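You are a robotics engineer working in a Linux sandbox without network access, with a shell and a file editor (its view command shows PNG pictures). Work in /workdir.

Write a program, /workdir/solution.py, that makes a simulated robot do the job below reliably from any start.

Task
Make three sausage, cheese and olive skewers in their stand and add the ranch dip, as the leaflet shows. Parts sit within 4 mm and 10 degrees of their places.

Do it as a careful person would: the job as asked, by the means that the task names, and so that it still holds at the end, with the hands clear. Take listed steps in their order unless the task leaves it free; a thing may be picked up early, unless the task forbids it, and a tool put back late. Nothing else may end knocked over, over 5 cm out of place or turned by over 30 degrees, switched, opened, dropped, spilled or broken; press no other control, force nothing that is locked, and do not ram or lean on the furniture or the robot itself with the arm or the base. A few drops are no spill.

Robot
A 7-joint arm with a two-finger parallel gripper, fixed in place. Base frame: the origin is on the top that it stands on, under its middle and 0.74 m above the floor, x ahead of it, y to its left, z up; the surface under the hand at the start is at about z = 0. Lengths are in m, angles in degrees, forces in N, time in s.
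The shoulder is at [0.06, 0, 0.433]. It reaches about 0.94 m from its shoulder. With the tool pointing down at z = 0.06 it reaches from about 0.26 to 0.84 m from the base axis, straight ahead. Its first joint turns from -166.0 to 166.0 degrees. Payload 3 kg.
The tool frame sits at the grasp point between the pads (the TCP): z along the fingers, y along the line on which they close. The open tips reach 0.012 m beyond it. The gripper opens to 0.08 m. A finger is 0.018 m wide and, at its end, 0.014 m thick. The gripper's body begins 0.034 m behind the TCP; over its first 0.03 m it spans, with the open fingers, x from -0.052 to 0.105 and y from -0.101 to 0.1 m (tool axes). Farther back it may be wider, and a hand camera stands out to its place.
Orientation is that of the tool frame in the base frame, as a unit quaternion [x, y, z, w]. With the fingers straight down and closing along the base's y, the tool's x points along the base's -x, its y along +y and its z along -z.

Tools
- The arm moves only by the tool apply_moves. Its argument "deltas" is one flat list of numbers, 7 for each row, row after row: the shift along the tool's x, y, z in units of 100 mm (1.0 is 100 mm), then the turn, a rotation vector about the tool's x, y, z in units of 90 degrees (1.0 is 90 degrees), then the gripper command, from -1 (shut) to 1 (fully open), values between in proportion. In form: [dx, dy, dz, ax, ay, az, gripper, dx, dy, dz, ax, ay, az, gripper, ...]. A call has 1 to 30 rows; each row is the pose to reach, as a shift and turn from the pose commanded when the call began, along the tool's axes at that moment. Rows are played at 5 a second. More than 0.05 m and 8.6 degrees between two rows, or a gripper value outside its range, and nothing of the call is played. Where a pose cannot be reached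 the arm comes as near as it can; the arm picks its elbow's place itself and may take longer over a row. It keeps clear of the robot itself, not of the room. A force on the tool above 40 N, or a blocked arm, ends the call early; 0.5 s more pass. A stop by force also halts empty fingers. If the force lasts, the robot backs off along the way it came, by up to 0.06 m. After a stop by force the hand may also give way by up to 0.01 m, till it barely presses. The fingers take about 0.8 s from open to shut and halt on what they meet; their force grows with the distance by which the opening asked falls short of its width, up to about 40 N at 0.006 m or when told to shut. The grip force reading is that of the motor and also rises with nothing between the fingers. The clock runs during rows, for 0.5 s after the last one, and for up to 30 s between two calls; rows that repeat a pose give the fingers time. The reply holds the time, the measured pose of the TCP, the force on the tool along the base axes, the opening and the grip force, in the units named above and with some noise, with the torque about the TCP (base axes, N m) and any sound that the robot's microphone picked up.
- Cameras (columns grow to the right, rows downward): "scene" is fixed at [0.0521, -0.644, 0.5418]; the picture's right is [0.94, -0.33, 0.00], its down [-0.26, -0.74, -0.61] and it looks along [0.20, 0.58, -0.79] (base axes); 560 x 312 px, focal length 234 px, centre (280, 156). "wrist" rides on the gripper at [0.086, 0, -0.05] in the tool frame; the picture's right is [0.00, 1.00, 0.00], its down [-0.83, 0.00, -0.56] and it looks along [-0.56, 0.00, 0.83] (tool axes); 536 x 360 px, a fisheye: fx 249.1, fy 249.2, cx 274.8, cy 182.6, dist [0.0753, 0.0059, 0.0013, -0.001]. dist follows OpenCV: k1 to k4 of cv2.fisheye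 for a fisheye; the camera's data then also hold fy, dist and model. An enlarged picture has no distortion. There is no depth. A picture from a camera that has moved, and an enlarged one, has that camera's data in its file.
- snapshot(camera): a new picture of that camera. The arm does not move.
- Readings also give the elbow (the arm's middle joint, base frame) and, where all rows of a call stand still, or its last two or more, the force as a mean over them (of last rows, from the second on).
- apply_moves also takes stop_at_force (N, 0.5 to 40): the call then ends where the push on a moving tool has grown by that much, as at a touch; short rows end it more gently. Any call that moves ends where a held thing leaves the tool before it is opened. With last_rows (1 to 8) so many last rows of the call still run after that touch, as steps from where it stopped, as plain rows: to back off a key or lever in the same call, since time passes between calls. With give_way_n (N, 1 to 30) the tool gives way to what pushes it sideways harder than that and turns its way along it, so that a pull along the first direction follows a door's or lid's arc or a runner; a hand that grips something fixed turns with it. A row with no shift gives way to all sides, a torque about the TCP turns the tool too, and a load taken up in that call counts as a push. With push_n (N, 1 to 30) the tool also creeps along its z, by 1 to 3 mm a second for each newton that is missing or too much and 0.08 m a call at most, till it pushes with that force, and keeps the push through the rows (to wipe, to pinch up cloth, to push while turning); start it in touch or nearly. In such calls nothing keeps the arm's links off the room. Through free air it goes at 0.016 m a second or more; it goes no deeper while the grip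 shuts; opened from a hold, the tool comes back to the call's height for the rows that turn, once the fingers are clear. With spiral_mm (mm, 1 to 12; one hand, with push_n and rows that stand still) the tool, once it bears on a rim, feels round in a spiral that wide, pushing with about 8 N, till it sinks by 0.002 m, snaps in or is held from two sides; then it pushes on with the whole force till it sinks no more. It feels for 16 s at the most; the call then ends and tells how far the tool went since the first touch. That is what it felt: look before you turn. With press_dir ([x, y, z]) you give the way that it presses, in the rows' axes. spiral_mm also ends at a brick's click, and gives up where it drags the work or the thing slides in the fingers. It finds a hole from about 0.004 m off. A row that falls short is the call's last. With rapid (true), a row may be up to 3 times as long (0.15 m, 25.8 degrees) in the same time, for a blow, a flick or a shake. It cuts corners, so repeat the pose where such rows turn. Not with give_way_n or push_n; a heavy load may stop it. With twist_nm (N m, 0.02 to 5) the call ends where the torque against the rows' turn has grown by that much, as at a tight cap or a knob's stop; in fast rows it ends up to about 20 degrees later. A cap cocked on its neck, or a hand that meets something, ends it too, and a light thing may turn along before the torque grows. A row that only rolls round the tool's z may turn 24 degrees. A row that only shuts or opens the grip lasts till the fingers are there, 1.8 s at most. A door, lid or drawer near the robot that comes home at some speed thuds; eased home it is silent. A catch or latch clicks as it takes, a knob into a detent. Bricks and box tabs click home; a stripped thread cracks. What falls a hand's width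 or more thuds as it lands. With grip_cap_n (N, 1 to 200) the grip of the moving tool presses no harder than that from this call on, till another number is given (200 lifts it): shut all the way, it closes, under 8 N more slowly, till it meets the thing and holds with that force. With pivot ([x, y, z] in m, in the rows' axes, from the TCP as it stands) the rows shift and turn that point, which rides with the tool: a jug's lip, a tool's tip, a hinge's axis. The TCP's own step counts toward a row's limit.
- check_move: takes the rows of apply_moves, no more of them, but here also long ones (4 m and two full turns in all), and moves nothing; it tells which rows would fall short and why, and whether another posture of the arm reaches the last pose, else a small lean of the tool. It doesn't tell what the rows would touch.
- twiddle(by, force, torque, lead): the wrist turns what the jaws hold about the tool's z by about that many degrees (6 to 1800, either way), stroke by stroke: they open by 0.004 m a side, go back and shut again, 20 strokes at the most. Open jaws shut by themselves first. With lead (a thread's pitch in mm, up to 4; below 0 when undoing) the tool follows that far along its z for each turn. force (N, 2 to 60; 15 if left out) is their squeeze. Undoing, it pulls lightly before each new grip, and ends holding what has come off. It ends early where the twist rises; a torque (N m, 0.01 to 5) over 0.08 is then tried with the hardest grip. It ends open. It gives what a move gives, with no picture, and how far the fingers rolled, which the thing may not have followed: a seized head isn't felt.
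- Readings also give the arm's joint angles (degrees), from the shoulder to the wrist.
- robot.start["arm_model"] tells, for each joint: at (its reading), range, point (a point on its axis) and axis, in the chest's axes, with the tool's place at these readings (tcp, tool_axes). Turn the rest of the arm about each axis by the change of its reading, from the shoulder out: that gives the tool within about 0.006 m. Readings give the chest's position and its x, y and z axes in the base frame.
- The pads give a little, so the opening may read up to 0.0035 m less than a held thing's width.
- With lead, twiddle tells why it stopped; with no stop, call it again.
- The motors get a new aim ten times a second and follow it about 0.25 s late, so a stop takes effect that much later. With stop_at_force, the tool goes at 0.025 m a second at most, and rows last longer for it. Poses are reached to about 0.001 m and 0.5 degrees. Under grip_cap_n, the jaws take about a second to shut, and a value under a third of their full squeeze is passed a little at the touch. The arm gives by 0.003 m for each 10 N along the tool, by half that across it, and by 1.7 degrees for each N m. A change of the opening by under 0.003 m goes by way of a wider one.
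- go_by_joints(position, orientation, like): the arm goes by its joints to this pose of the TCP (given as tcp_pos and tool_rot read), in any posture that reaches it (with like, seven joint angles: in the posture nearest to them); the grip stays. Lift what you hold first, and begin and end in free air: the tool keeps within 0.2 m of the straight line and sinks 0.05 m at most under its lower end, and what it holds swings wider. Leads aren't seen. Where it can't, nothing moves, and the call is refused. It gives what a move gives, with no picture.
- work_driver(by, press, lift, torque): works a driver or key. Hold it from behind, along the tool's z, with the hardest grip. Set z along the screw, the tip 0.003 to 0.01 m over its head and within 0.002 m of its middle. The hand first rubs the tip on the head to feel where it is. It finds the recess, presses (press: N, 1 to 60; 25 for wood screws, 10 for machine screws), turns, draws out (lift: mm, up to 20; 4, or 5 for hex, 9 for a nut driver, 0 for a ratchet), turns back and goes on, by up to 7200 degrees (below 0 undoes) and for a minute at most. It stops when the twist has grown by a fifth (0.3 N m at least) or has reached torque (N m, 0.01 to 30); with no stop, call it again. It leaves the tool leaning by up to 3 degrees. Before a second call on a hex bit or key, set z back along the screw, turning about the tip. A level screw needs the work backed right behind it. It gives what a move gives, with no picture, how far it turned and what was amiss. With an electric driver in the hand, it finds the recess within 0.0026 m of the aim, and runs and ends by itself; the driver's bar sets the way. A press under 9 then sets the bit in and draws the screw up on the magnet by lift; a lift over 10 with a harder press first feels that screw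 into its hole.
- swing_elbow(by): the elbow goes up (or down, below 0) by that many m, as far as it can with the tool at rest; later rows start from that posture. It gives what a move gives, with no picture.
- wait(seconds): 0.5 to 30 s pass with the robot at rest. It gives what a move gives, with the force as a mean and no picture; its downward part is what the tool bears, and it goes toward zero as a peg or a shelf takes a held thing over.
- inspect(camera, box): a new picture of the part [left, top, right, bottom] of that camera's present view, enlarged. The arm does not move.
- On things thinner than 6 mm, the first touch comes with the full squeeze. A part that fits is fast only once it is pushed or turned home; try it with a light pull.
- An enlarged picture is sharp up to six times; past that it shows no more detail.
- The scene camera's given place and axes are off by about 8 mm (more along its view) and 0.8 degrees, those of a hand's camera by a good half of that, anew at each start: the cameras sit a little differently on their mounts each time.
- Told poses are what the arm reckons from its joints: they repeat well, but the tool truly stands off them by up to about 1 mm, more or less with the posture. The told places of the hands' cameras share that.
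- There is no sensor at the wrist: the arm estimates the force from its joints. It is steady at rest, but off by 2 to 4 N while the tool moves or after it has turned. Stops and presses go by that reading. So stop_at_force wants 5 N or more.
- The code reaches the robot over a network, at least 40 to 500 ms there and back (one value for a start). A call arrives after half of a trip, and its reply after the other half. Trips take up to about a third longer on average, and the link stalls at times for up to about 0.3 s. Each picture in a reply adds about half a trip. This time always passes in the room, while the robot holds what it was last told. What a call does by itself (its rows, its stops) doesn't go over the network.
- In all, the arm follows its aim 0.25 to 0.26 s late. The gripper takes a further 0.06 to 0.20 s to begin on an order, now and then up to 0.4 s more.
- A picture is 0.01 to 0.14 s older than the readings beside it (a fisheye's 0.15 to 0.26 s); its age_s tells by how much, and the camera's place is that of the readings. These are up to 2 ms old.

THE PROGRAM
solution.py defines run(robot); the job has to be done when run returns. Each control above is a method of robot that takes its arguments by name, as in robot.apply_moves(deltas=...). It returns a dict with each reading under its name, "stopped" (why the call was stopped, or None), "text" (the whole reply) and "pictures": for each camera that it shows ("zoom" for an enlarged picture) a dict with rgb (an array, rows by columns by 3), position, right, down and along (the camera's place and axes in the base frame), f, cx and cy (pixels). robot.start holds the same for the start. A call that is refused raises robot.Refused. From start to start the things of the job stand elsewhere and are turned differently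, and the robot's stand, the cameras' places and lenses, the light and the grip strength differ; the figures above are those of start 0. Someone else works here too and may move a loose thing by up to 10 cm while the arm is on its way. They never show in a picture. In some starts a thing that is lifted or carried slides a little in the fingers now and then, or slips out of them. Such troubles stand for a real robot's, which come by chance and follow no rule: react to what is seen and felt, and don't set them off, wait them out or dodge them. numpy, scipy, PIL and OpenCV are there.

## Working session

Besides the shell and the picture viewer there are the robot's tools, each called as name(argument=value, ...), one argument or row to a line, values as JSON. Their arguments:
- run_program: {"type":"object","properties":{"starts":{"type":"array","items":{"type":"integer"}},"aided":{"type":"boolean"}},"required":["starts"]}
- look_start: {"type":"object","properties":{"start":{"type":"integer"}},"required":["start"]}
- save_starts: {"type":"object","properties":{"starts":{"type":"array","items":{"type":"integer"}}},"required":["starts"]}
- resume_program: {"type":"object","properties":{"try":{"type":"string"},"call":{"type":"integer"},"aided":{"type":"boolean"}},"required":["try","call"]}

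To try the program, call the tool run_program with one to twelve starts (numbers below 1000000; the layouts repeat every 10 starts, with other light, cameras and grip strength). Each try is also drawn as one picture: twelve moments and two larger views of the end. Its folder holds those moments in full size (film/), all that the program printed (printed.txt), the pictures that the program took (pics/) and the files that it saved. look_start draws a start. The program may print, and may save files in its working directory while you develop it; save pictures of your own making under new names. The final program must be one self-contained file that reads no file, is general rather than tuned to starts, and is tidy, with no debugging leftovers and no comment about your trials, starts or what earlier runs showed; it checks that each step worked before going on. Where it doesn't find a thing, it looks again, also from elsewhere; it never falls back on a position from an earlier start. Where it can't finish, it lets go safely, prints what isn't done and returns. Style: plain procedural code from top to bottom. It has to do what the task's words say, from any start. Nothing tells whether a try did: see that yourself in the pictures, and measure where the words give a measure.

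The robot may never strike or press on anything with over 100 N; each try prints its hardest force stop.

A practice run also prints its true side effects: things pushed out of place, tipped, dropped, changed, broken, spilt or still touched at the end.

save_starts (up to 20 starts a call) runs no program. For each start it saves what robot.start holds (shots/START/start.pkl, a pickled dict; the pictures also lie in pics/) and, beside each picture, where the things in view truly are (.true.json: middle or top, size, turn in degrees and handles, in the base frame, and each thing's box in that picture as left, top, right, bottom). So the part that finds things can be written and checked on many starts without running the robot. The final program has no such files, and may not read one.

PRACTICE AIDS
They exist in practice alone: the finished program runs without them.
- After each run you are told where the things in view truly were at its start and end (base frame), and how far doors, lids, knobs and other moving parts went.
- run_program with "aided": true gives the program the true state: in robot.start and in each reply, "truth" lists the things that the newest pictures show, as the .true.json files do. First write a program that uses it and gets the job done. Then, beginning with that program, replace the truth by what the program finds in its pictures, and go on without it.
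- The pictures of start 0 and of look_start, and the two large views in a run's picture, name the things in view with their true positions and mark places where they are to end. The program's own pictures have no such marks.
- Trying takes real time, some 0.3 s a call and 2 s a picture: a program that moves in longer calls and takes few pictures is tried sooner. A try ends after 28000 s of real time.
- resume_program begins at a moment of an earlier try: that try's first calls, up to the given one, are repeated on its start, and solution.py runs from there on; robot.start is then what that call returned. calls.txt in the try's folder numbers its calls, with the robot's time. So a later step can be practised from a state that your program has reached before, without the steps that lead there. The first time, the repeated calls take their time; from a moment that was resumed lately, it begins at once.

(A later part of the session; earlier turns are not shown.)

```bash
cd /workdir; cat src/e_look.py
```

```text
# ---------------------------------------------------------------- looking

def told_pose(shot):
    return np.array(shot["position"], float), np.column_stack([shot["right"], shot["down"], shot["along"]])


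def picture(points=None):
    """A new view: the whole picture, or an enlargement round these points."""
    if points is None:
        shot = arm.robot.snapshot(camera="wrist")["pictures"]["wrist"]
    else:
        pixels, size = project(dict(arm.lens, tool=arm.pose), points), np.array(arm.lens["rgb"].shape[1::-1])
        half = np.clip(np.ptp(pixels, axis=0).max() / 2 + 4, 45, size.min() / 2)
        middle = np.clip((pixels.min(0) + pixels.max(0)) / 2, half, size - half)
        box = [int(round(edge)) for edge in (*(middle - half), *(middle + half))]
        shot = arm.robot.inspect(camera="wrist", box=box)["pictures"]["zoom"]
    return dict(shot, tool=chain(told_pose(shot), undo(arm.told_mount)), gap=arm.gap)


def try_look_at(point, distance, yaw, tilt):
    """Bring the point before the camera, as near to the wished distance, yaw against the azimuth and tilt as may be."""
    straighten(40)
    yaw = to_polar(arm.aim)[3] if yaw is None else yaw
    points, choices = obstacles(), []
    for turned in np.arange(-90, 181, 15):
        for tilted in (-15, 0, 10, 20, 30, 40):
            for far in (1, 1.25, 1.5):
                axes = tool_axes(heading(point - SHOULDER) + turned, tilted)
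                pose = point - axes @ carry(arm.mount, UP * distance * far), axes
                cramped = 3 * np.exp(-max(reach_margin(pose), 0) / 0.025)
                choices.append((abs(turned - yaw) / 40 + abs(tilted - tilt) / 25 + 3 * (far - 1) + cramped, pose))
    for _, pose in sorted(choices, key=lambda choice: choice[0]):
        if reach_margin(pose) > 0.01 and gaps(pose, max(arm.gap, arm.opening), points, arm.load is not None).min() > 0.028 and travel(pose):
            return True
    return False


def look_at(point, distance, yaw, tilt):
    if not try_look_at(point, distance, yaw, tilt):
        raise Trouble("there is no place to look from")


def new_thing(kind, pose, base=None):
    thing = SimpleNamespace(kind=kind, pose=pose, base=base, place=None, failures=0, misses=0, fell=False, pushed=False, views=[])
    world.things.append(thing)
    return thing


def forget(thing):
    world.things = [other for other in world.things if other is not thing]


def loose(kind):
    return [thing for thing in world.things if thing.kind == kind and thing.place is None and thing is not arm.load]


def placed(kind, place):
    return next((thing for thing in world.things if thing.kind == kind and thing.place == place), None)


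def free_places(kind):
    return [place for place in ((RECESS,) if kind == "pot" else SOCKETS) if not placed(kind, place)]


def seat(kind, place):
    """The pose of a thing that is in its place."""
    foot = {"pick": -SOCKET_DEPTH, "pot": -RECESS_DEPTH, "sausage": 0.0, "cheese": SIZE["sausage"][2],
            "olive": SIZE["sausage"][2] + SIZE["cheese"][2]}[kind]
    return chain(world.stand.pose, upright((place, 0, foot + (SIZE["stand"][2] + SIZE[kind][2]) / 2)))


def rest_seat(x):
    return chain(world.rest.pose, upright((x, 0, (SIZE["rest"][2] + SIZE["pick"][2]) / 2 - REST_DEPTH)))


def move_block(block, pose):
    for thing in world.things:
        if thing.base is block:
            thing.pose = chain(pose, chain(undo(block.pose), thing.pose))
    block.pose = pose


def sweep(azimuths):
    """Views from high above the table, at those of these azimuths that the arm can reach."""
    views = []
    for azimuth in azimuths:
        start, end = to_polar(arm.aim), np.array([azimuth, 0.39, 0.33, 0, 26, 0])
        raised = np.r_[start[:2], max(start[2], end[2]), start[3:]]
        path = [from_polar(a + (b - a) * share) for a, b, count in ((start, raised, 4), (raised, end, 20)) for share in np.linspace(0, 1, count)]
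        if reachable(path):
            go(*path, step=0.04)
            views.append(picture())
    return views


def spot_all(views, blocks):
    """Map the room and list the likely places of these blocks and the other things; tells whether there are enough."""
    world.table_colour = table_colour(views)
    for view in views:
        view.pop("tones", None)
    map_room(views)
    world.things, enough = [], True
    for kind in blocks:
        found = spot_block(kind, views, (0, 0), 0.8)
        good = found is not None and found[1] > 0.3
        setattr(world, kind, new_thing(kind, found[0]) if good else None)
        enough &= good
    for x in REST_HOLES if world.rest else ():
        new_thing("pick", rest_seat(x), world.rest)
    for kind in FOOD + ("pot",):
        found = [place for place, score in spot_round(kind, views, (0, 0), 0.85) if score > 0.5 and wall_distance(place, "low") > 0]
        for place in found[:5]:
            new_thing(kind, upright(place))
        enough &= len(found) >= (1 if kind == "pot" else 3)
    return enough


def survey():
    """Look over the table on both sides of the hand, and farther round while things are missing."""
    middle = np.clip(to_polar(arm.aim)[0], -50, 50)
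    side = 1 if middle < 0 else -1
    views = sweep(middle + side * np.arange(-75, 76, 25))
    if not views:
        raise Trouble("there is no place to look from")
    if not spot_all(views, ("stand", "rest")):
        views += sweep(side * np.arange(side * middle + 100, 131, 25))
        spot_all(views, ("stand", "rest"))
    if world.stand is None:
        raise Trouble("the stand was not found")
    world.azimuths, world.missed = sorted(to_polar(view["tool"])[0] for view in views), world.stand.pose[0]
    return views


def calibrate():
    """Find the camera's true place on the hand from views of the stand all round; tells whether they agree."""
    box, sightings, first = corners("stand", upright((0, 0, 0))), [], world.stand.pose

    def poses_of(change):
        return (chain(arm.told_mount, (change[:3], turn(change[3:6]))),
                (first[0] + change[6:9], turn(change[9:]) @ first[1]))

    def misses(change):
        mount, stand = poses_of(change)
        seen = [(project(view, carry(stand, box), chain(view["tool"], mount)) - pixels).ravel() / view["f"] / 0.002 for view, pixels in sightings]
        return np.concatenate(seen + [change / (0.005, 0.005, 0.005, 0.6, 0.6, 0.6, 0.1, 0.1, 0.0005, 0.1, 0.1, 30)])

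    for yaw, tilt, distance in ((0, 25, 0.26), (-90, 10, 0.24), (-45, 35, 0.22), (45, 0, 0.32), (100, 25, 0.22), (180, 10, 0.25)):
        look_at(world.stand.pose[0], distance, yaw, tilt)
        view = picture(corners("stand", world.stand.pose, 0.012))
        pose, _ = fit(SHAPES["stand"], world.stand.pose, [view], (0.006, 0.006, 0.004), (0, 0, 2))
        pose, support = fit(SHAPES["stand"], pose, [view], 0.0015, (0.6, 0.6, 0.5), rounds=16)
        if support < 0.4:
            return False
        sightings.append(({key: view[key] for key in ("tool", "f", "cx", "cy")}, project(view, carry(pose, box))))
        answer = least_squares(misses, np.zeros(12), x_scale="jac")
        arm.mount, stand = poses_of(answer.x)
        move_block(world.stand, upright(np.r_[stand[0][:2], first[0][2]], heading(stand[1][:, 0])))
    return np.sqrt(np.mean(answer.fun ** 2)) < 1.5


def hide_food(view):
    """Leave out of the view what the load and the food in its place cover."""
    for thing in world.things:
        if thing.kind != "pick" and (thing.place is not None or thing is arm.load):
            pose = chain(view["tool"], arm.held) if thing is arm.load else thing.pose
            blank_out(free_pixels(view), project(view, corners(thing.kind, pose, 0.002)))
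    return view


def measure_block(block):
    """Measure the stand or the rest from where the hand is; tells whether it is still about where it was."""
    view = hide_food(picture(corners(block.kind, block.pose, 0.006)))
    pose, support = fit(SHAPES[block.kind], block.pose, [view], (0.003, 0.003, 0), (0, 0, 1.5), rounds=14)
    if support > 0.33:
        move_block(block, pose)
    return support > 0.33


def find_block(block):
    """Look for the stand or the rest round its last place, from several sides if need be."""
    for yaw, distance in ((None, 0.28), (-60, 0.33), (60, 0.33)):
        look_at(block.pose[0], distance, yaw, 25)
        found = spot_block(block.kind, [picture()], block.pose[0], 0.28)
        if found and found[1] > 0.3:
            yaw = wrap(heading(found[0][1][:, 0]), heading(block.pose[1][:, 0]), 180 if block is world.rest else 360)
            move_block(block, upright(found[0][0], yaw))
            if measure_block(block):
                return
    raise Trouble(f"the {block.kind} was not found")


def add_spotted(view, centre, half):
    """Take in the food and the pot that the view shows round the centre; gives the things that it shows."""
    view, shown = hide_food(view), []
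    for kind in FOOD + ("pot",):
        for place, score in spot_round(kind, [view], centre, half):
            known = [thing for thing in loose(kind) if apart(thing.pose[0], place) < 0.019 and score > 0.35]
            if known:
                known[0].pose = np.r_[place[:2], known[0].pose[0][2]], known[0].pose[1]
                shown.append(known[0])
            elif score > 0.5 and wall_distance(place, "low") > 0 and free_places(kind):
                shown.append(new_thing(kind, upright(place)))
    return shown


def floor_height(point):
    for block in (world.stand, world.rest):
        if block and (abs(carry(undo(block.pose), point)) < np.array(SIZE[block.kind]) / 2)[:2].all():
            return SIZE[block.kind][2]
    return PLATE_HEIGHT if wall_distance(point, "flat") < 0 else 0.0


def standing(pose):
    return abs(pose[1][2, 2]) > 0.7


def right_way_up(thing):
    return standing(thing.pose) and (thing.kind != "pot" or thing.pose[1][2, 2] > 0)


def turn_doubts(kind, pose, doubt, slant=0):
    """How a thing on a level floor, or one that may slant by so much, may be turned about its own axes."""
    if standing(pose):
        return slant, slant, doubt if kind == "cheese" else 0
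    return doubt, min(doubt, 7) if kind == "olive" else 0, 0


def has_hole(pose, normal, view):
    """Whether the view shows the hole on that face of a cheese cube."""
    face = pose[0] + normal * SIZE["cheese"][2] / 2, turn_onto(UP, normal)
    return fit(SHAPES["hole"], face, [view], 0.0003, rounds=6)[1] > 0.4


def lying_cheese(pose):
    """The pose of a cube whose top has no hole, from looks at its sides until one shows the hole."""
    sides = [level(heading(pose[1][:, 1]) + more) for more in range(0, 360, 90)]
    first = wrap(heading(sides[0]) - heading(pose[0] - SHOULDER), to_polar(arm.aim)[3], 90)
    for more in (0, 90, -90, 180):
        if try_look_at(pose[0], 0.17, wrap(first + more, 45), -15):
            view = picture(corners("cheese", pose, 0.004))
            side = max(sides, key=lambda normal: normal @ (camera_pose(view)[0] - pose[0]))
            if has_hole(fit(SHAPES["cheese"], pose, [view], 0.001, (0, 0, 1))[0], side, view):
                return pose[0], turn(UP * heading(side)) @ turn([0, 90, 0])
    return pose[0], pose[1] @ turn([0, 90, 0])


def measure_piece(thing):
    """Measure a piece of food or the pot, standing, on its side or aslant on an edge; tells whether it is there."""
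    kind, view = thing.kind, picture(corners(thing.kind, thing.pose, 0.008))
    spot, camera = np.r_[thing.pose[0][:2], 0.038 if kind == "pot" else 0.015], camera_pose(view)[0]
    stances = [(turn(UP * yaw), SIZE[kind][2]) for yaw in (CUBE_YAWS if kind == "cheese" else (0,))]
    if kind in ("sausage", "olive"):
        stances += [(turn(UP * yaw) @ turn([0, 90, 0]), SIZE[kind][0]) for yaw in range(0, 180, 30)]
    if kind == "pot":
        stances += [(turn([0, 180, 0]), SIZE[kind][2])] + [(turn(UP * yaw) @ turn([0, 85, 0]), 0.046) for yaw in range(0, 360, 30)]
    starts = []
    for axes, height in stances:
        for floor in {floor_height(spot + 0.008 * level(angle)) for angle in range(0, 360, 60)}:
            share = (floor + height / 2 - spot[2]) / (camera[2] - spot[2])
            starts.append((np.r_[(spot + share * (camera - spot) * (kind != "pot" or axes[2, 2] < 0.7))[:2], floor + height / 2], axes))
    pose, support = None, 0.0
    for slant in (0, 14):
        fits = [fit(SHAPES[kind], start, [view], (0.004, 0.004, 0.003), turn_doubts(kind, start, 15, slant), rounds=12 + slant // 2)
                for start in starts if support < 0.56 and (standing(start) or not slant)]
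        if fits:
            rough = best_of(fits)[0]
            close = fit(SHAPES[kind], rough, [view], 0.001, turn_doubts(kind, rough, 2, slant / 7))
            pose, support = close if close[1] > support + slant / 200 else (pose, support)
    if support > 0.4:
        thing.pose, thing.views = pose, [view]
        if kind == "cheese" and not has_hole(pose, pose[1][:, 2], view):
            thing.pose = lying_cheese(pose)
    return support > 0.4


def fit_pick(pose, views):
    """Fit the upper part of a pick that stands in a hole, and may lean in it."""
    pose, _ = fit(SHAPES["tip"], pose, views, (0.0004, 0.0004, 0), (2.2, 2.2, 0), UP * -0.042, rounds=16)
    return fit(SHAPES["tip"], pose, views, (0.0003, 0.0003, 0), (0.3, 0.3, 0), UP * -0.042)


def pick_picture(pose):
    return picture(carry(pose, box_corners((-0.008, -0.008, 0.008), (0.008, 0.008, 0.056))))


def end_pictures(pose):
    return [picture(carry(pose, end + UP * np.c_[[-0.016, 0.008]])) for end in PICK_ENDS]


def measure_held_pick(slides, both_ways=False):
    """Measure the held pick by its two ends, trying these slides along itself; where it does not show, it is as it was."""
    held, views, fits = arm.held, end_pictures(chain(arm.pose, arm.held)), []
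    for view, end in zip(views, carry(held, PICK_ENDS)):
        if end[0] > 0 or end[2] < 0:
            view["free"] = np.ones(view["rgb"].shape[:2], np.float32)

    def fitted(start, shift, tilt):
        return fit(SHAPES["ends"], start, views, shift, tilt, carry(undo(start), PINCH), True, 14, start[1])

    for by in slides:
        for start in [backed(held, by)] + [upended(backed(held, by))] * both_ways:
            fits.append(fitted(start, (0.0004, 0.0005, 0.003 if len(slides) > 1 else 0.0003), (0.7, 2, 0)))
    fits.append(fitted(held, (0.0004, 0.0005, 0.0003), (0.7, 1, 0)))
    turns = [angle_between(pose[1][:, 2], held[1][:, 2]) for pose, _ in fits]
    pose, support = fits[np.argmax([one[1] - 0.008 * min(angle, 184 - angle) for one, angle in zip(fits, turns)])]
    if support > 0.24:
        arm.held = fitted(pose, 0.0003, (0.4, 0.5, 0))[0]


def measure_held():
    """Measure how the load sits in the fingers; it may have slid and turned in them."""
    kind = arm.load.kind
    if kind == "pick":
        measure_held_pick((-0.006, 0, 0.006, 0.012, 0.018), arm.load.fell)
        return
    views, spin = [picture(corners(kind, chain(arm.pose, arm.held), 0.005))], kind == "cheese"
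    close, wide = ((0.001, 0.0007, 0.001), (1, 2, 3 * spin)), ((0.004, 0.001, 0.004), (4, 12, 15 * spin))
    fits = [fit(SHAPES[kind], arm.held, views, *doubts, carry(undo(arm.held), PINCH), True, 14) for doubts in (close, wide)]
    pose, support = fits[0] if fits[0][1] + 0.04 > fits[1][1] else fits[1]
    if support < 0.43:
        rolled = [(arm.held[0], turn([roll, 0, 0]) @ arm.held[1]) for roll in (-27, -18, -9, 9, 18, 27)]
        pose, support = best_of(fits + [fit(SHAPES[kind], start, views, *wide, carry(undo(start), PINCH), True, 14) for start in rolled])
    if support < 0.25:
        raise Trouble(f"the {kind} could not be made out in the fingers")
    arm.held = fit(SHAPES[kind], pose, views, *close, carry(undo(pose), PINCH), True)[0]


def search(kind):
    """Look round where a thing of this kind was last known, then over the whole table."""
    for yaw in (-45, 60):
        look_at(world.missed, 0.3, yaw, 25)
        add_spotted(picture(), world.missed, 0.3)
        if loose(kind):
            return
    for view in sweep(world.azimuths):
        add_spotted(view, camera_pose(view)[0], 0.4)
    if not loose(kind):
        raise Trouble(f"no further {kind} was found")


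def find_piece(kind):
    """The next loose thing of this kind, measured from close by."""
    for _ in range(8):
        if not loose(kind):
            search(kind)
        thing = min(loose(kind), key=lambda t: t.failures + apart(t.pose[0], arm.pose[0]))
        tries = max(thing.failures, 0)
        thing.failures = tries + 1
        if not try_look_at(thing.pose[0], 0.18, (0, 90, -60)[tries % 3], 10):
            continue
        if not any(shown is thing for shown in add_spotted(picture(), thing.pose[0], 0.16)):
            world.missed = thing.pose[0]
            forget(thing)
        elif measure_piece(thing):
            return thing
    raise Trouble(f"no {kind} could be made out")


def levelled(pose):
    axis = pose[1][:, 2]
    return pose[0], turn_onto(axis, unit(axis * (1, 1, 0))) @ pose[1]


def on_floor(pose, within):
    """The pose of a fallen pick, levelled if it nearly is, with its lower end on what is under it if that is within this."""
    if abs(pose[1][2, 2]) < 0.06:
        pose, low = levelled(pose), pose[0]
    else:
        low = min(carry(pose, PICK_ENDS), key=lambda end: end[2])
    sunk = floor_height(low) + SIZE["pick"][0] / 2 - low[2]
    return shifted(pose, UP * sunk) if abs(sunk) < within else pose


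def fit_fallen(pose, views):
    """Fit a fallen pick as it seemed to be and as lying flat, then tell its point from its foot."""
    starts = [(pose, (0.0015, 0.0015, 0)), (on_floor(levelled(pose), 0.015), (0.003, 0.003, 0))]
    pose, _ = best_of(fit(SHAPES["pick"], start, views, shift, (1.5, 1.5, 0), rounds=16, frame=start[1]) for start, shift in starts)
    return best_of(fit(SHAPES["ends"], backed(turned, by), views, (0.0004, 0.0004, 0.003), (0.4, 0.4, 0), frame=turned[1])
                   for turned in (pose, upended(pose)) for by in np.arange(-0.021, 0.022, 0.006))


def measure_fallen(pose):
    """Measure a lying or leaning pick from the sides on which its ends show; gives its pose or None."""
    views = []
    for side, tilt in ((90, 10), (-90, 10), (90, 30), (0, 20), (180, 20)):
        if len(views) < 4 and try_look_at(pose[0], 0.19, wrap(heading(pose[1][:, 2]) + side - heading(pose[0] - SHOULDER), 45), tilt):
            views += [view for view, end in zip(end_pictures(pose), carry(pose, PICK_ENDS)) if not behind_blocks(view, end)]
    pose, support = fit_fallen(pose, views) if len(views) > 1 else (pose, 0.0)
    return on_floor(pose, 0.005) if support > 0.26 else None


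def find_fallen(thing):
    """Look for a pick round the place where it was lost, from closer by, then farther off; each search takes other angles."""
    looks = [(0, 0, 0.28), (0, 0, 0.21)] + [(0.22, angle, 0.28) for angle in range(0, 360, 60)]
    for off, angle, distance in looks:
        centre, more = thing.pose[0] * (1, 1, 0) + off * level(angle), 23 * thing.failures + 45 * (distance < 0.25)
        if not 0.17 < apart(centre, SHOULDER) < 0.7 or wall_distance(centre) < 0:
            continue
        views = [picture() for yaw, tilt in ((-60, 10), (0, 30), (60, 10), (150, 20)) if try_look_at(centre, distance, yaw + more % 60 - 20, tilt)]
        for likely in spot_fallen(views, centre, 0.17) if len(views) > 2 else ():
            pose = measure_fallen(likely)
            if pose is not None:
                thing.pose, thing.fell = pose, True
                return thing
    raise Trouble("the fallen pick was not found")


def measure_in_rest(thing):
    """Measure a pick in the hole of the rest that it is nearest to; tells whether it is there."""
    hole = min(REST_HOLES, key=lambda x: apart(rest_seat(x)[0], thing.pose[0]))
    for yaw in (0, 90, -60):
        look_at(rest_seat(hole)[0] + UP * 0.02, 0.17, yaw, 5)
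        if measure_block(world.rest):
            thing.views = [pick_picture(rest_seat(hole))]
            pose, support = fit_pick(rest_seat(hole), thing.views)
            if support > 0.25:
                thing.pose, thing.base = pose, world.rest
                return True
        find_block(world.rest)
    return False


def find_pick():
    """The next pick, in the rest or fallen, measured from close by."""
    if not loose("pick"):
        raise Trouble("no further pick was found")
    thing = min(loose("pick"), key=lambda t: t.failures - apart(t.pose[0], SHOULDER))
    over_hole = world.rest and standing(thing.pose) and min(apart(rest_seat(x)[0], thing.pose[0]) for x in REST_HOLES) < 0.008
    thing.failures += 1
    if over_hole and measure_in_rest(thing):
        return thing
    thing.base = None
    return find_fallen(thing)
```

```bash
cd /workdir; cat src/f_task.py
```

```text
# ---------------------------------------------------------------- taking and placing

def placings(thing, held):
    """Ways to put a thing so held in a free place, as (cost, place, tool pose); food may be let go above its seat."""
    kind, points, opening = thing.kind, obstacles(thing), SIZE[thing.kind][0] + 0.01
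    tip = seat("pick", 0)[0][2] + SIZE["pick"][2] / 2
    most = tip - 0.004 - seat(kind, 0)[0][2] - SIZE[kind][2] / 2 if kind in FOOD else 0.0
    for place in free_places(kind):
        found = []
        for yaw in range(0, 360, 90 if kind == "cheese" else 15):
            for flip in (0, 180) if kind in FOOD else (0,):
                pose = chain(chain(seat(kind, place), (np.zeros(3), turn(UP * yaw) @ turn([flip, 0, 0]))), undo(held))
                if pose[1][2, 2] > 0 or kind == "pick" and not PICK_TILTS[0] < to_polar(pose)[4] < PICK_TILTS[1]:
                    continue
                low, drop = -0.001, most
                while drop - low > 0.001:
                    middle = max((low + drop) / 2, 0)
                    low, drop = (low, middle) if gaps(shifted(pose, UP * middle), opening, points).min() > 0.003 else (middle, drop)
                cost = strain([shifted(pose, UP * (drop + rise)) for rise in (0, 0.025, 0.05)], opening, points)
                if cost < np.inf:
                    found.append((cost + drop / 0.02, place, shifted(pose, UP * drop)))
        yield from islice((way for way in sorted(found, key=lambda way: way[0]) if natural(way[2]) is not None), 6)


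def has_fallen(thing):
    return thing.kind == "pick" and thing.base is None


def above_floor(pose, opening):
    """The tool's pose, raised where its finger tips would be below the table, a plate or a block."""
    tips = carry(pose, finger_tips(opening))
    return shifted(pose, UP * max(0, max(floor_height(tip) - tip[2] for tip in tips)))


def grasp_pose(thing, yaw, tilt, shy, aside=0.0):
    """The tool's pose for a grasp; shy keeps the finger tips that much higher, or nearer to a pick's point.

    With aside the hand stands that far off the thing's middle, and one finger sweeps it to the other.
    """
    axes, (width, _, height) = tool_axes(yaw, tilt), SIZE[thing.kind]
    if thing.kind == "pick":
        shaft, hole = carry(thing.pose, UP * np.c_[[height / 2 - 0.022 + shy, (REST_DEPTH - height) / 2]])
        if has_fallen(thing):
            return above_floor((shaft - axes @ PINCH, axes), 0)
        return shaft + ((hole - shaft) @ axes[:, 1]) * axes[:, 1] - axes @ PINCH, axes
    reach = (finger_tips(0) @ axes[2]).min()
    if thing.kind == "pot":
        tips, ahead = 0.007 if right_way_up(thing) else -0.008, 0.0
    elif standing(thing.pose):
        tips, ahead = 0.005 - height / 2, 0.0
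    else:
        tips, ahead = 0.003 - width / 2, -0.003
    centre = thing.pose[0] + ahead * level(yaw) + axes @ (0, aside, -0.005)
    return np.r_[centre[:2], thing.pose[0][2] + tips + shy - reach], axes


def opening_for(thing, yaw, aside=0.0):
    if has_fallen(thing):
        return 0.013 + 0.02 * abs(thing.pose[1][:, 2] @ level(yaw + 90))
    return np.ptp(carry(thing.pose, SKINS[thing.kind]) @ level(yaw + 90)) + (0.02 if thing.base else 0.012) + 2 * abs(aside)


def fallen_strain(thing, way, points):
    """How awkward and how shallow this grasp of a fallen pick is; infinite where it cannot be made."""
    pose, axis = grasp_pose(thing, *way), thing.pose[1][:, 2]
    depth = ((thing.pose[0] - carry(pose, finger_tips(0))) @ unit(UP - axis[2] * axis)).max()
    if depth < (0.0005 if abs(way[1]) < 20 else 0.004):
        return np.inf
    cost = strain([shifted(backed(pose, back), UP * 0.003) for back in (0, 0.025, 0.05)], opening_for(thing, way[0]), points)
    cost += (1 + abs(way[1]) / 8) * (depth < 0.004) + abs(wrap(way[0] - heading(axis), period=180)) / 3
    return cost if cost < np.inf and natural(pose) is not None else np.inf


def leaning_poses(thing):
    """Poses of a pick that leans on an edge of the stand or the rest, point up, as (cost of grasping it there, pose)."""
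    points, found = obstacles(thing), []
    for block in (world.stand, world.rest):
        (length, width, height), others = SIZE[block.kind], obstacles(thing, block)
        slope = np.degrees(np.arcsin(height / LEAN_LENGTH))
        edges = [(x, -side * width / 2, 90 * side) for x in np.arange(0.015 - length / 2, length / 2, 0.03) for side in (-1, 1)]
        for x, y, inward in edges + [(-length / 2, 0, 0), (length / 2, 0, 180)]:
            edge = chain(block.pose, upright((x, y, height / 2 + 0.002), inward))
            pose = backed((edge[0], edge[1] @ turn([0, 90 - slope, 0])), LEAN_LENGTH - SIZE["pick"][2] / 2)
            shaft = carry(pose, SKINS["pick"])
            if min(cdist(shaft, others).min(), *(wall_distance(shaft, name).min() for name in world.maps)) > 0.008:
                leaning = SimpleNamespace(kind="pick", pose=pose, base=None)
                found.append((min(fallen_strain(leaning, (heading(pose[1][:, 2]), tilt, 0.002), points) for tilt in (25, 35)), pose))
    return sorted((way for way in found if way[0] < np.inf), key=lambda way: way[0])


def leanings(thing, held, poses):
    """Ways to bring a pick so held to one of these leaning poses, as (cost, tool pose)."""
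    points, ways = obstacles(thing), []
    for later, leaning in poses:
        for flip in (0, 180):
            pose = chain(chain(leaning, upright((0, 0, 0), flip)), undo(held))
            raised = above_floor(pose, 0)
            if pose[1][2, 2] < 0 and raised[0][2] < pose[0][2] + 0.004:
                ways.append((later + strain([shifted(raised, UP * rise) for rise in (0.003, 0.04)], 0.014, points), raised))
    return (way for way in sorted(ways, key=lambda way: way[0]) if way[0] < np.inf and natural(way[1]) is not None)


def held_after(thing, grasp):
    """How the thing will sit in the fingers after this grasp: between the pads, and turned flat against them."""
    position, axes = chain(undo(grasp), thing.pose)
    pinch = position - (position @ axes[:, 2]) * axes[:, 2] if thing.kind == "pick" else position
    reach = (position - pinch) @ axes[:, 2]
    if thing.kind != "cheese":
        sideways = unit(np.cross(axes[:, 2], np.cross([0, 1, 0], axes[:, 2])))
        axes = np.column_stack([np.cross(sideways, axes[:, 2]), sideways, axes[:, 2]])
    nearest = np.argmax(abs(axes[1]))
    if thing.kind == "pick" or abs(axes[1, nearest]) > (0.99 if standing(thing.pose) or thing.kind == "cheese" else 0.9):
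        axes = turn_onto(axes[:, nearest] * np.sign(axes[1, nearest]), np.array([0.0, 1.0, 0.0])) @ axes
    return pinch * (1, 0, 1) + reach * axes[:, 2], axes


def whim(thing):
    """A chance cost that grows with each failure at this thing, so that other grasps get their turn."""
    return 4 * max(thing.failures - 1, 0) * world.random.random()


def fallen_grasps(thing):
    """Ways to grasp a fallen pick, best first: those that lead on to a socket, then to an edge, then to the table."""
    points, poses, ranked = obstacles(thing), leaning_poses(thing)[:10], []
    yaws = heading(thing.pose[1][:, 2]) + np.add.outer((0, 180), (0, 15, -15, 30, -30)).ravel()
    ways = product(yaws, (-25, -12, 0, 12, 25, 35, 45), (0.002, -0.01, -0.025, -0.045, -0.06))
    for cost, way in sorted((fallen_strain(thing, way, points), way) for way in ways)[:40]:
        if cost < np.inf:
            held = held_after(thing, grasp_pose(thing, *way))
            ahead = next(placings(thing, held), None) or (8 + next(leanings(thing, held, poses), (20,))[0],)
            ranked.append((cost + ahead[0] + whim(thing), way))
    return [way for _, way in sorted(ranked)]


def own_yaw(thing):
    return heading(thing.pose[1][:, 0 if standing(thing.pose) else 2])


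def roomy_grasps(thing, turns, tilts, asides):
    """Those of these grasps that the hand has room for and the arm can make, as (cost, way), best first."""
    points, ways = obstacles(thing), []
    for turned, tilt, aside in product(turns, tilts, asides):
        yaw = own_yaw(thing) + turned
        askew = abs(wrap(turned, period=90)) * (thing.kind == "cheese") + abs(wrap(turned, period=180)) * (not standing(thing.pose))
        slant = 20 * max(abs(thing.pose[1][:, 2] @ level(yaw + 90)) - 0.07, 0) * standing(thing.pose)
        for shy in (0, 0.004) if opening_for(thing, yaw, aside) < 0.084 else ():
            pose = grasp_pose(thing, yaw, tilt, shy, aside)
            cost = strain([backed(pose, back) for back in (0, 0.025, 0.05)], opening_for(thing, yaw, aside), points)
            if aside and cost < np.inf:
                cost += 100 * abs(aside) + strain([pose], opening_for(thing, yaw), points) / 4
            if cost < np.inf:
                ways.append((cost + slant + 400 * shy + (4 + askew / 15 if askew else 0), (yaw, tilt, shy, aside)))
                if cost < 1:
                    break
    return list(islice((found for found in sorted(ways) if natural(grasp_pose(thing, *found[1])) is not None), 40))


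def grasps(thing):
    """Ways to grasp the thing as (yaw, tilt, shy, aside), best first, counting how well it can then be put in its place."""
    every, ahead, ranked = range(0, 360, 15), {}, []
    if right_way_up(thing):
        ways = roomy_grasps(thing, every, (0, 10, -10, 20, -20, 30, 40), (0,))
    else:
        turns = every if standing(thing.pose) else (180, 165, 195) + (0, -15, 15) * (thing.kind != "pot")
        ways = roomy_grasps(thing, turns, (-26, -22, -17, -10), (0,))
    if thing.kind != "pick" and (len(ways) < 3 or ways[0][0] > 7):
        ways += roomy_grasps(thing, every, (-26, -13, 0, 15, 30), (0, -0.008, 0.008, -0.02, 0.02))
    for cost, way in ways:
        key = way[1:3] + (round(way[0] - own_yaw(thing)) % 90 if thing.kind == "cheese" else 0,)
        if key not in ahead and right_way_up(thing):
            held = chain(undo(grasp_pose(thing, *way[:3])), upright(thing.pose[0], own_yaw(thing)))
            ahead[key] = next(placings(thing, held), (20,))[0]
        ranked.append((cost + ahead.get(key, way[1] / 3) + whim(thing), way))
    return [way for _, way in sorted(ranked)]


def measure_again(thing):
    """Measure the thing once more, from just above it; tells whether it is still there."""
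    kind, pose = thing.kind, thing.pose
    view = pick_picture(pose) if thing.base else picture(corners(kind, pose, 0.004))
    if thing.base:
        pose, _ = fit_pick(pose, thing.views + [view])
    elif kind != "pick":
        pose, _ = fit(SHAPES[kind], pose, thing.views + [view], (0.001, 0.001, 0.002), turn_doubts(kind, pose, 2))
    pose, support = fit(SHAPES["tip" if thing.base else kind], pose, [view], (0.0007, 0.0007, 0))
    thing.pose, thing.views = pose if support > 0.25 else thing.pose, []
    return support > 0.25


def make_room(thing):
    """Push the stand or the rest a little away from a pick that lies against it, once, if there is room behind it."""
    block = min((world.stand, world.rest), key=lambda block: cdist([thing.pose[0]], carry(block.pose, SKINS[block.kind])).min())
    local, half = carry(undo(block.pose), thing.pose[0]), np.array(SIZE[block.kind]) / 2
    side = np.argmax((abs(local) - half)[:2])
    outward, by = np.sign(local[side]) * block.pose[1][:, side], PUSHED_ROOM + half[side] - abs(local[side])
    moved = carry(shifted(block.pose, -by * outward), SKINS[block.kind])
    others = obstacles(block, *(other for other in world.things if other.base is block or other.kind in FOOD))
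    if block.pushed or not 0 < by < PUSHED_ROOM or min(cdist(moved, others).min(), *(wall_distance(moved, name).min() for name in world.maps)) < 0.003:
        return
    ways, arm.opening = [], 0
    for yaw, tilt in product(heading(outward) + np.arange(0, 360, 90), (0, 15, 30)):
        axes = tool_axes(yaw, tilt)
        fingers = np.vstack([box_skin(*box, 0.004) for box in finger_boxes(0)]) @ axes.T
        height = 2 * half[2] - 0.012 - fingers[:, 2].min()
        front = (fingers[fingers[:, 2] + height < 2 * half[2] + 0.003] @ outward).min()
        pose = block.pose[0] * (1, 1, 0) + outward * (half[side] + 0.005 - front) + UP * height, axes
        beyond = shifted(pose, -(by + 0.005) * outward)
        ways.append((strain([pose, shifted(pose, UP * 0.04)], 0, obstacles()) + strain([beyond], 0, others), pose, beyond))
    for cost, pose, beyond in sorted(ways, key=lambda way: way[0]):
        if cost < np.inf and travel(shifted(pose, UP * 0.04), [pose, beyond]):
            block.pushed = not feel(pose, 0.004)
            if block.pushed:
                glide([beyond], 0.003, stop_at_force=20)
                go(shifted(arm.aim, 0.004 * outward), shifted(arm.aim, 0.004 * outward + UP * 0.04), step=0.008)
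                move_block(block, shifted(block.pose, -by * outward))
                find_block(block)
            return


def take(thing):
    """Grasp a thing that has just been measured, and lift it."""
    kind = thing.kind
    for way in fallen_grasps(thing) if has_fallen(thing) else grasps(thing):
        arm.opening = min(opening_for(thing, way[0], *way[3:]), 0.08)
        if travel(backed(grasp_pose(thing, *way), 0.05), [grasp_pose(thing, *way)]):
            break
    else:
        if has_fallen(thing):
            make_room(thing)
        raise Trouble(f"there was no room to grasp the {kind}")
    if not measure_again(thing):
        raise Trouble(f"the {kind} is not where it was")
    grasp = grasp_pose(thing, *way)
    go(backed(grasp, 0.04), step=0.006)
    feel(shifted(grasp, UP * 0.003 * has_fallen(thing)), 0.004)
    if has_fallen(thing):
        feel(shifted(grasp, UP * -0.0008), 0.0005)
    beside = kind in FOOD and carry(arm.pose, finger_tips(0))[:, 2].min() < thing.pose[0][2]
    if np.linalg.norm(arm.pose[0] - grasp[0]) > 0.004 and not beside:
        go(backed(grasp, 0.05))
        raise Trouble(f"the hand met something on its way down to the {kind}")
    width, arm.squeeze = arm.opening, FULL_GRIP if kind == "pick" else GENTLE_GRIP
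    grip(0)
    if not 0.4 * SIZE[kind][0] < arm.gap < 1.5 * SIZE[kind][0]:
        grip(width)
        go(backed(grasp, 0.05))
        raise Trouble(f"the fingers missed the {kind}")
    arm.load, arm.held, thing.base = thing, held_after(thing, arm.pose), None
    if kind == "pick":
        go(shifted(arm.aim, UP * 0.045), step=0.008)
    else:
        go(backed(shifted(grasp, UP * 0.003), 0.04), step=0.012)
    measure_held()


def aligned(position):
    """The tool's pose, turned the least, that holds the load upright at this position; cheese is square with the stand."""
    axes = arm.aim[1] @ arm.held[1]
    fix = turn_onto(axes[:, 2] * np.sign(axes[2, 2]), UP)
    if arm.load.kind == "cheese":
        fix = turn(UP * wrap(heading(world.stand.pose[1][:, 0]) - heading(fix @ axes[:, 0]), period=90)) @ fix
    return position - fix @ arm.aim[1] @ arm.held[0], fix @ arm.aim[1]


def lower_end():
    """The middle of the load's lower end, in the tool's frame."""
    side = np.sign((arm.aim[1] @ arm.held[1])[2, 2])
    return carry(arm.held, -side * UP * SIZE[arm.load.kind][2] / 2)


def confirm_stand():
    if not measure_block(world.stand):
        find_block(world.stand)
        raise Trouble("the stand is not where it was")


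def carry_over():
    """Carry the load over a free place; gives that place and the height above the seat at which to let go."""
    kind = arm.load.kind
    for _, place, pose in placings(arm.load, arm.held):
        middle = chain(pose, arm.held)[0]
        top = seat("pick", place)[0][2] + SIZE["pick"][2] / 2 + 0.035 if kind in FOOD else SIZE["stand"][2] + 0.025
        if travel(shifted(pose, UP * (top + SIZE[kind][2] / 2 - middle[2])), [pose]):
            confirm_stand()
            return place, middle[2] - seat(kind, place)[0][2]
    raise Trouble(f"there is no room to put the {kind} in its place")


def measure_opening(name, place):
    """Measure a socket or the recess closely and shift the stand to it."""
    mouth = chain(world.stand.pose, upright((place, 0, SIZE["stand"][2] / 2)))
    pose, support = fit(SHAPES[name], mouth, [hide_food(picture(carry(mouth, 1.2 * SHAPES[name][:, :3])))], (0.001, 0.001, 0))
    if support < 0.25:
        find_block(world.stand)
        raise Trouble(f"the {name} is not where it was")
    move_block(world.stand, shifted(world.stand.pose, pose[0] - mouth[0]))


def load_height(place):
    return chain(arm.pose, arm.held)[0][2] - seat(arm.load.kind, place)[0][2]


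def let_go(opening):
    thing, arm.load = arm.load, None
    thing.pose = chain(arm.pose, arm.held)
    grip(opening)
    return thing


def over_opening(place, depth, aside):
    """The tool's pose that holds the load just over an opening of this depth, and that much across and along the camera's view."""
    return aligned(seat(arm.load.kind, place)[0] + turn(UP * heading(arm.aim[1][:, 1])) @ (*aside, depth + 0.004))


def insert_pick():
    """Lower the pick into a socket; where it meets the stand instead, measure it anew and try close by."""
    place, _ = carry_over()
    measure_opening("socket", place)
    measure_held()
    if (arm.aim[1] @ arm.held[1])[2, 2] < 0:
        raise Trouble("the pick is held point down")
    for aside in PECKS:
        above = over_opening(place, SOCKET_DEPTH, aside)
        if not feel(above, 0.004):
            settle(above, lower_end())
            feel(shifted(arm.aim, UP * -(load_height(place) + 0.002)), 0.0015)
        if load_height(place) < SOCKET_DEPTH - 0.008:
            return place
        arm.held = backed(arm.held, load_height(place) - SOCKET_DEPTH)
        go(shifted(arm.aim, UP * 0.025), step=0.008)
        measure_held_pick((0,))
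    raise Trouble("the pick did not go into the socket")


def thread():
    """Lower the food over the point of a pick and on down to its seat."""
    kind = arm.load.kind
    place, drop = carry_over()
    pick, home = placed("pick", place), aligned(seat(kind, place)[0])
    tip, views = carry(pick.pose, UP * SIZE["pick"][2] / 2), []
    for side in (-0.03, 0.03):
        if travel((tip - home[1] @ (0.012, side, 0.058), home[1])):
            views.append(pick_picture(seat("pick", place)))
    pose, support = fit_pick(seat("pick", place), views or [pick_picture(seat("pick", place))])
    if support < 0.25:
        find_block(world.stand)
        raise Trouble("the pick could not be made out")
    pick.pose, tip = pose, carry(pose, UP * SIZE["pick"][2] / 2)
    go(shifted(aligned(tip), UP * (SIZE[kind][2] / 2 + 0.015)))
    measure_held()
    aside = (-0.0015, 0, 0, 0.0015)[arm.load.misses % 4] * level(heading(arm.aim[1][:, 1]) - 90)
    settle(aligned(tip + aside + UP * (SIZE[kind][2] / 2 + 0.004)), lower_end())
    before, home = arm.aim, aligned(seat(kind, place)[0] + UP * drop)
    if feel(shifted(before, UP * -0.015), 0.0015):
        go(shifted(before, UP * 0.02), step=0.008)
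        raise Trouble(f"the {kind} did not go onto the pick")
    if not feel(shifted(home, UP * min(0.008, arm.aim[0][2] - home[0][2])), 0.003):
        feel(home)
    return place


def lower_pot():
    """Lower the pot into the recess; where it meets the rim instead, try close by."""
    place, _ = carry_over()
    measure_opening("recess", place)
    for aside in PECKS:
        measure_held()
        settle(over_opening(place, RECESS_DEPTH, 1.6 * np.array(aside)), lower_end())
        feel(shifted(arm.aim, UP * -(load_height(place) + 0.0005)))
        if load_height(place) < 0.004:
            return place
        go(shifted(arm.aim, UP * (RECESS_DEPTH + 0.012 - load_height(place))), step=0.006)
    raise Trouble("the pot did not go into the recess")


def fit_seated(kind, place):
    """The pose of a thing of this kind in this place, seen from where the hand is, or None."""
    pose = seat(kind, place)
    if kind == "pick":
        pose, support = fit_pick(pose, [pick_picture(pose)])
        return pose if support > 0.33 and angle_between(pose[1][:, 2], UP) < 5 else None
    views, spin = [picture(corners(kind, pose, 0.004))], kind == "cheese"
    pose, support = best_of(fit(SHAPES[kind], chain(pose, upright((0, 0, 0), yaw)), views, (0.0015, 0.0015, 0.001), (1, 1, 8 * spin))
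                            for yaw in (CUBE_YAWS if spin else (0,)))
    return pose if support > 0.3 else None


def look_at_seat(kind, place):
    look_at(seat(kind, place)[0], 0.17, wrap(to_polar(arm.aim)[3] + 70, 45), 5)
    if not measure_block(world.stand):
        find_block(world.stand)
    return fit_seated(kind, place)


def take_as_placed(thing, place, pose):
    if pose is not None:
        thing.pose, thing.base, thing.place = pose, world.stand, place
    return pose is not None


def askew_by(thing):
    return abs(wrap(heading(thing.pose[1][:, 0]) - heading(world.stand.pose[1][:, 0]), period=90))


def brushings(thing):
    """Ways to draw the edge of the shut fingers along one side of a cheese cube on its pick, as (cost, path), best first."""
    points, ways, near = obstacles(thing), [], 0.009 - 0.0005 * thing.failures
    for yaw, tilt, side in product(heading(world.stand.pose[1][:, 1]) + np.arange(0, 360, 90), (11, 16, 22, -16, -22), (-1, 1)):
        axes, away = tool_axes(yaw, tilt), np.sign(tilt) * level(yaw)
        flush = thing.pose[0] + 0.005 * UP + near * away - axes @ (np.sign(tilt) * 0.009, 0, 0.0115), axes
        path = [shifted(flush, rise * UP + off * away + side * back * axes[:, 1]) for rise, off, back in
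                ((0.06, 0.012, 0.028), (0, 0.012, 0.028), (0, 0, 0.025), (0, 0, 0), (0, 0.012, 0), (0.06, 0.012, 0))]
        ways.append((strain(path, 0, points) + whim(thing), path))
    return sorted((way for way in ways if way[0] < np.inf), key=lambda way: way[0])


def square_up(thing):
    """Turn a cheese cube that has spun on its pick until it is square with the stand."""
    thing.failures, arm.opening, known = max(thing.failures, 0) + 1, 0, thing.pose[0]
    for _, path in brushings(thing):
        if travel(path[0], path[1:]):
            confirm_stand()
            path = [shifted(pose, thing.pose[0] - known) for pose in path]
            if not feel(path[1], 0.005):
                settle(path[2], PINCH)
                glide([shifted(arm.aim, path[3][0] - path[2][0])], 0.002, stop_at_force=10)
            go(*path[4:], step=0.008)
            thing.pose = look_at_seat(thing.kind, thing.place) or thing.pose
            break
    if askew_by(thing) > SQUARE_WITHIN:
        raise Trouble("a cheese cube is not square with the stand")


def deliver():
    """Put the load in a free place, let go, draw back and see that it is there."""
    kind = arm.load.kind
    arm.load.misses += 1
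    place = insert_pick() if kind == "pick" else lower_pot() if kind == "pot" else thread()
    thing = let_go(arm.gap + 0.01)
    thing.pose, thing.failures = seat(kind, place), -1
    go(shifted(arm.aim, UP * 0.06), step=0.012)
    if not take_as_placed(thing, place, fit_seated(kind, place) or look_at_seat(kind, place)):
        raise Trouble(f"the {kind} is not in its place")


def fell_into_place(kind):
    """Look from two sides whether a thing that was lost right over a free place has come to sit in it."""
    for thing in loose(kind):
        for place in free_places(kind):
            if thing.failures < 0 and apart(thing.pose[0], seat(kind, place)[0]) < 0.015:
                if take_as_placed(thing, place, look_at_seat(kind, place) and look_at_seat(kind, place)):
                    return True
    return False


def table_spots(thing, held):
    """Ways to put a thing so held on a free spot as (cost, tool pose): a pick level, others as upright as there is room for."""
    kind, points, ways = thing.kind, obstacles(), []
    least = max(SIZE[kind]) / 2 + 0.025
    spots = [SHOULDER * (1, 1, 0) + radius * level(azimuth) for radius in (0.26, 0.32, 0.38, 0.44, 0.5)
             for azimuth in np.arange(world.azimuths[0], world.azimuths[-1], 10)]
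    rooms = [min(np.hypot(*(points - spot)[:, :2].T).min(), *(wall_distance(spot, name) for name in world.maps)) for spot in spots]
    spots = [(4 * np.exp((least - room) / 0.025) + apart(spot, arm.pose[0]), spot) for spot, room in zip(spots, rooms) if room > least]
    spots = sorted(spots, key=lambda spot: spot[0])[:10]
    if kind in FOOD:
        spots += [(1, carry(world.rest.pose, (x, 0, SIZE["rest"][2] / 2))) for x in (-0.02, 0.02)]
    under = np.vstack([carry(held, SHAPES[kind][:, :3]), finger_tips(arm.gap)])
    leans = {tilt: angle_between(tool_axes(0, tilt) @ held[1][:, 2], UP) for tilt in range(-25, 61, 5)}
    if kind != "pot":
        leans = {tilt: 4 * abs(90 - lean) if kind == "pick" else min(lean, 180 - lean) for tilt, lean in leans.items()}
    for tilt, lean in leans.items():
        for awkward, spot in spots if lean < min(leans.values()) + 40 else ():
            for yaw in range(-90, 181, 30):
                axes = tool_axes(heading(spot - SHOULDER) + yaw, tilt)
                pose = spot - (axes @ held[0]) * (1, 1, 0) - UP * (under @ axes[2]).min(), axes
                cost = strain([shifted(pose, UP * rise) for rise in (0.001, 0.04)], arm.gap + 0.012, points)
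                ways.append((cost + lean / 3 + awkward, pose))
    return sorted((way for way in ways if way[0] < np.inf), key=lambda way: way[0])


def set_down():
    """Put the load down so that it can be grasped afresh."""
    thing = arm.load
    ways = list(leanings(thing, arm.held, leaning_poses(thing))) if thing.kind == "pick" else []
    for _, pose in ways[:8] + table_spots(thing, arm.held)[:15]:
        if travel(shifted(pose, UP * 0.04), [pose]):
            if not feel(shifted(pose, UP * 0.008), 0.005):
                feel(shifted(pose, UP * -0.0005), 0.0015)
            let_go(arm.gap + 0.012).failures = -1
            go(shifted(backed(arm.aim, 0.02), UP * 0.01), shifted(backed(arm.aim, 0.02), UP * 0.05), step=0.008)
            return
    raise Trouble(f"there is no room to put the {thing.kind} down")


# ---------------------------------------------------------------- the job

def begin(robot):
    arm.robot, arm.load, arm.opening, arm.squeeze = robot, None, 0.08, GENTLE_GRIP
    read_model(robot.start)
    note(robot.wait(seconds=0.5))
    arm.aim, arm.lens = arm.pose, robot.snapshot(camera="wrist")["pictures"]["wrist"]
    arm.told_mount = chain(undo(arm.pose), told_pose(arm.lens))
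    world.random, world.things = np.random.default_rng(0), []
    world.maps = {name: np.ones((1, 1)) for name in ("tall", "low", "flat")}


def prepare():
    """Survey the table, calibrate the camera and list the things."""
    arm.mount, arm.slack = arm.told_mount, 0.005
    views = survey()
    if not calibrate():
        raise Trouble("the camera could not be calibrated on the stand")
    arm.slack = 0.0012
    spot_all(views, ("rest",))
    world.things.append(world.stand)
    if world.rest is None:
        raise Trouble("the pick rest was not found")


def add_one(kind):
    """Get one more thing of this kind into its place; one that is badly held for that is put down and grasped afresh."""
    for _ in range(4):
        straighten(25)
        if arm.load is None:
            if fell_into_place(kind):
                return
            take(find_pick() if kind == "pick" else find_piece(kind))
        thing = arm.load
        if thing.misses < 4 and (kind == "pick" or right_way_up(thing)) and any(placings(thing, arm.held)):
            deliver()
            return
        thing.misses = 0
        set_down()
    raise Trouble(f"no good hold of the {kind} was found")


def review():
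    """Look over the finished stand; an olive or the pot that is not there counts as loose again."""
    look_at(world.stand.pose[0] + UP * 0.04, 0.26, None, 10)
    if not measure_block(world.stand):
        find_block(world.stand)
    for thing in [placed("olive", place) for place in SOCKETS] + [placed("pot", RECESS)]:
        if thing and not (fit_seated(thing.kind, thing.place) or look_at_seat(thing.kind, thing.place)):
            thing.place, thing.base, thing.failures = None, None, -1


def withdraw():
    """Put down what is still held and take the hand well clear."""
    if arm.load:
        set_down()
    go(shifted(arm.aim, UP * max(0.25 - arm.aim[0][2], 0)))


def persist(step, *arguments, tries):
    """Do a step; after what goes wrong, draw the hand up from between the things and try again."""
    for attempt in range(tries):
        try:
            if attempt and arm.pose[0][2] < 0.14:
                glide([shifted(arm.aim, UP * 0.04)], 0.008, stop_at_force=15)
            if attempt:
                straighten(15)
            step(*arguments)
            return True
        except (Trouble, arm.robot.Refused) as why:
            print(f"Trouble: {why}.")
    return False


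def still_to_do():
    return [kind for kind in ORDER for _ in free_places(kind)]


def crooked_cheese():
    return [thing for thing in world.things if thing.kind == "cheese" and thing.place is not None and askew_by(thing) > SQUARE_WITHIN]


def run(robot):
    begin(robot)
    going = persist(prepare, tries=4)
    for _ in range(len(still_to_do()) + 4):
        if going and still_to_do():
            kind = still_to_do()[0]
            going = persist(add_one, kind, tries=14)
            for thing in crooked_cheese() if kind == "cheese" and not free_places(kind) else ():
                persist(square_up, thing, tries=5)
            if not still_to_do():
                persist(review, tries=2)
    persist(withdraw, tries=3)
    undone = still_to_do() + ["cheese (not square with the stand)" for _ in crooked_cheese()]
    print(f"Not in place: {', '.join(undone)}." if undone else "The three skewers and the dip are in the stand.")
```

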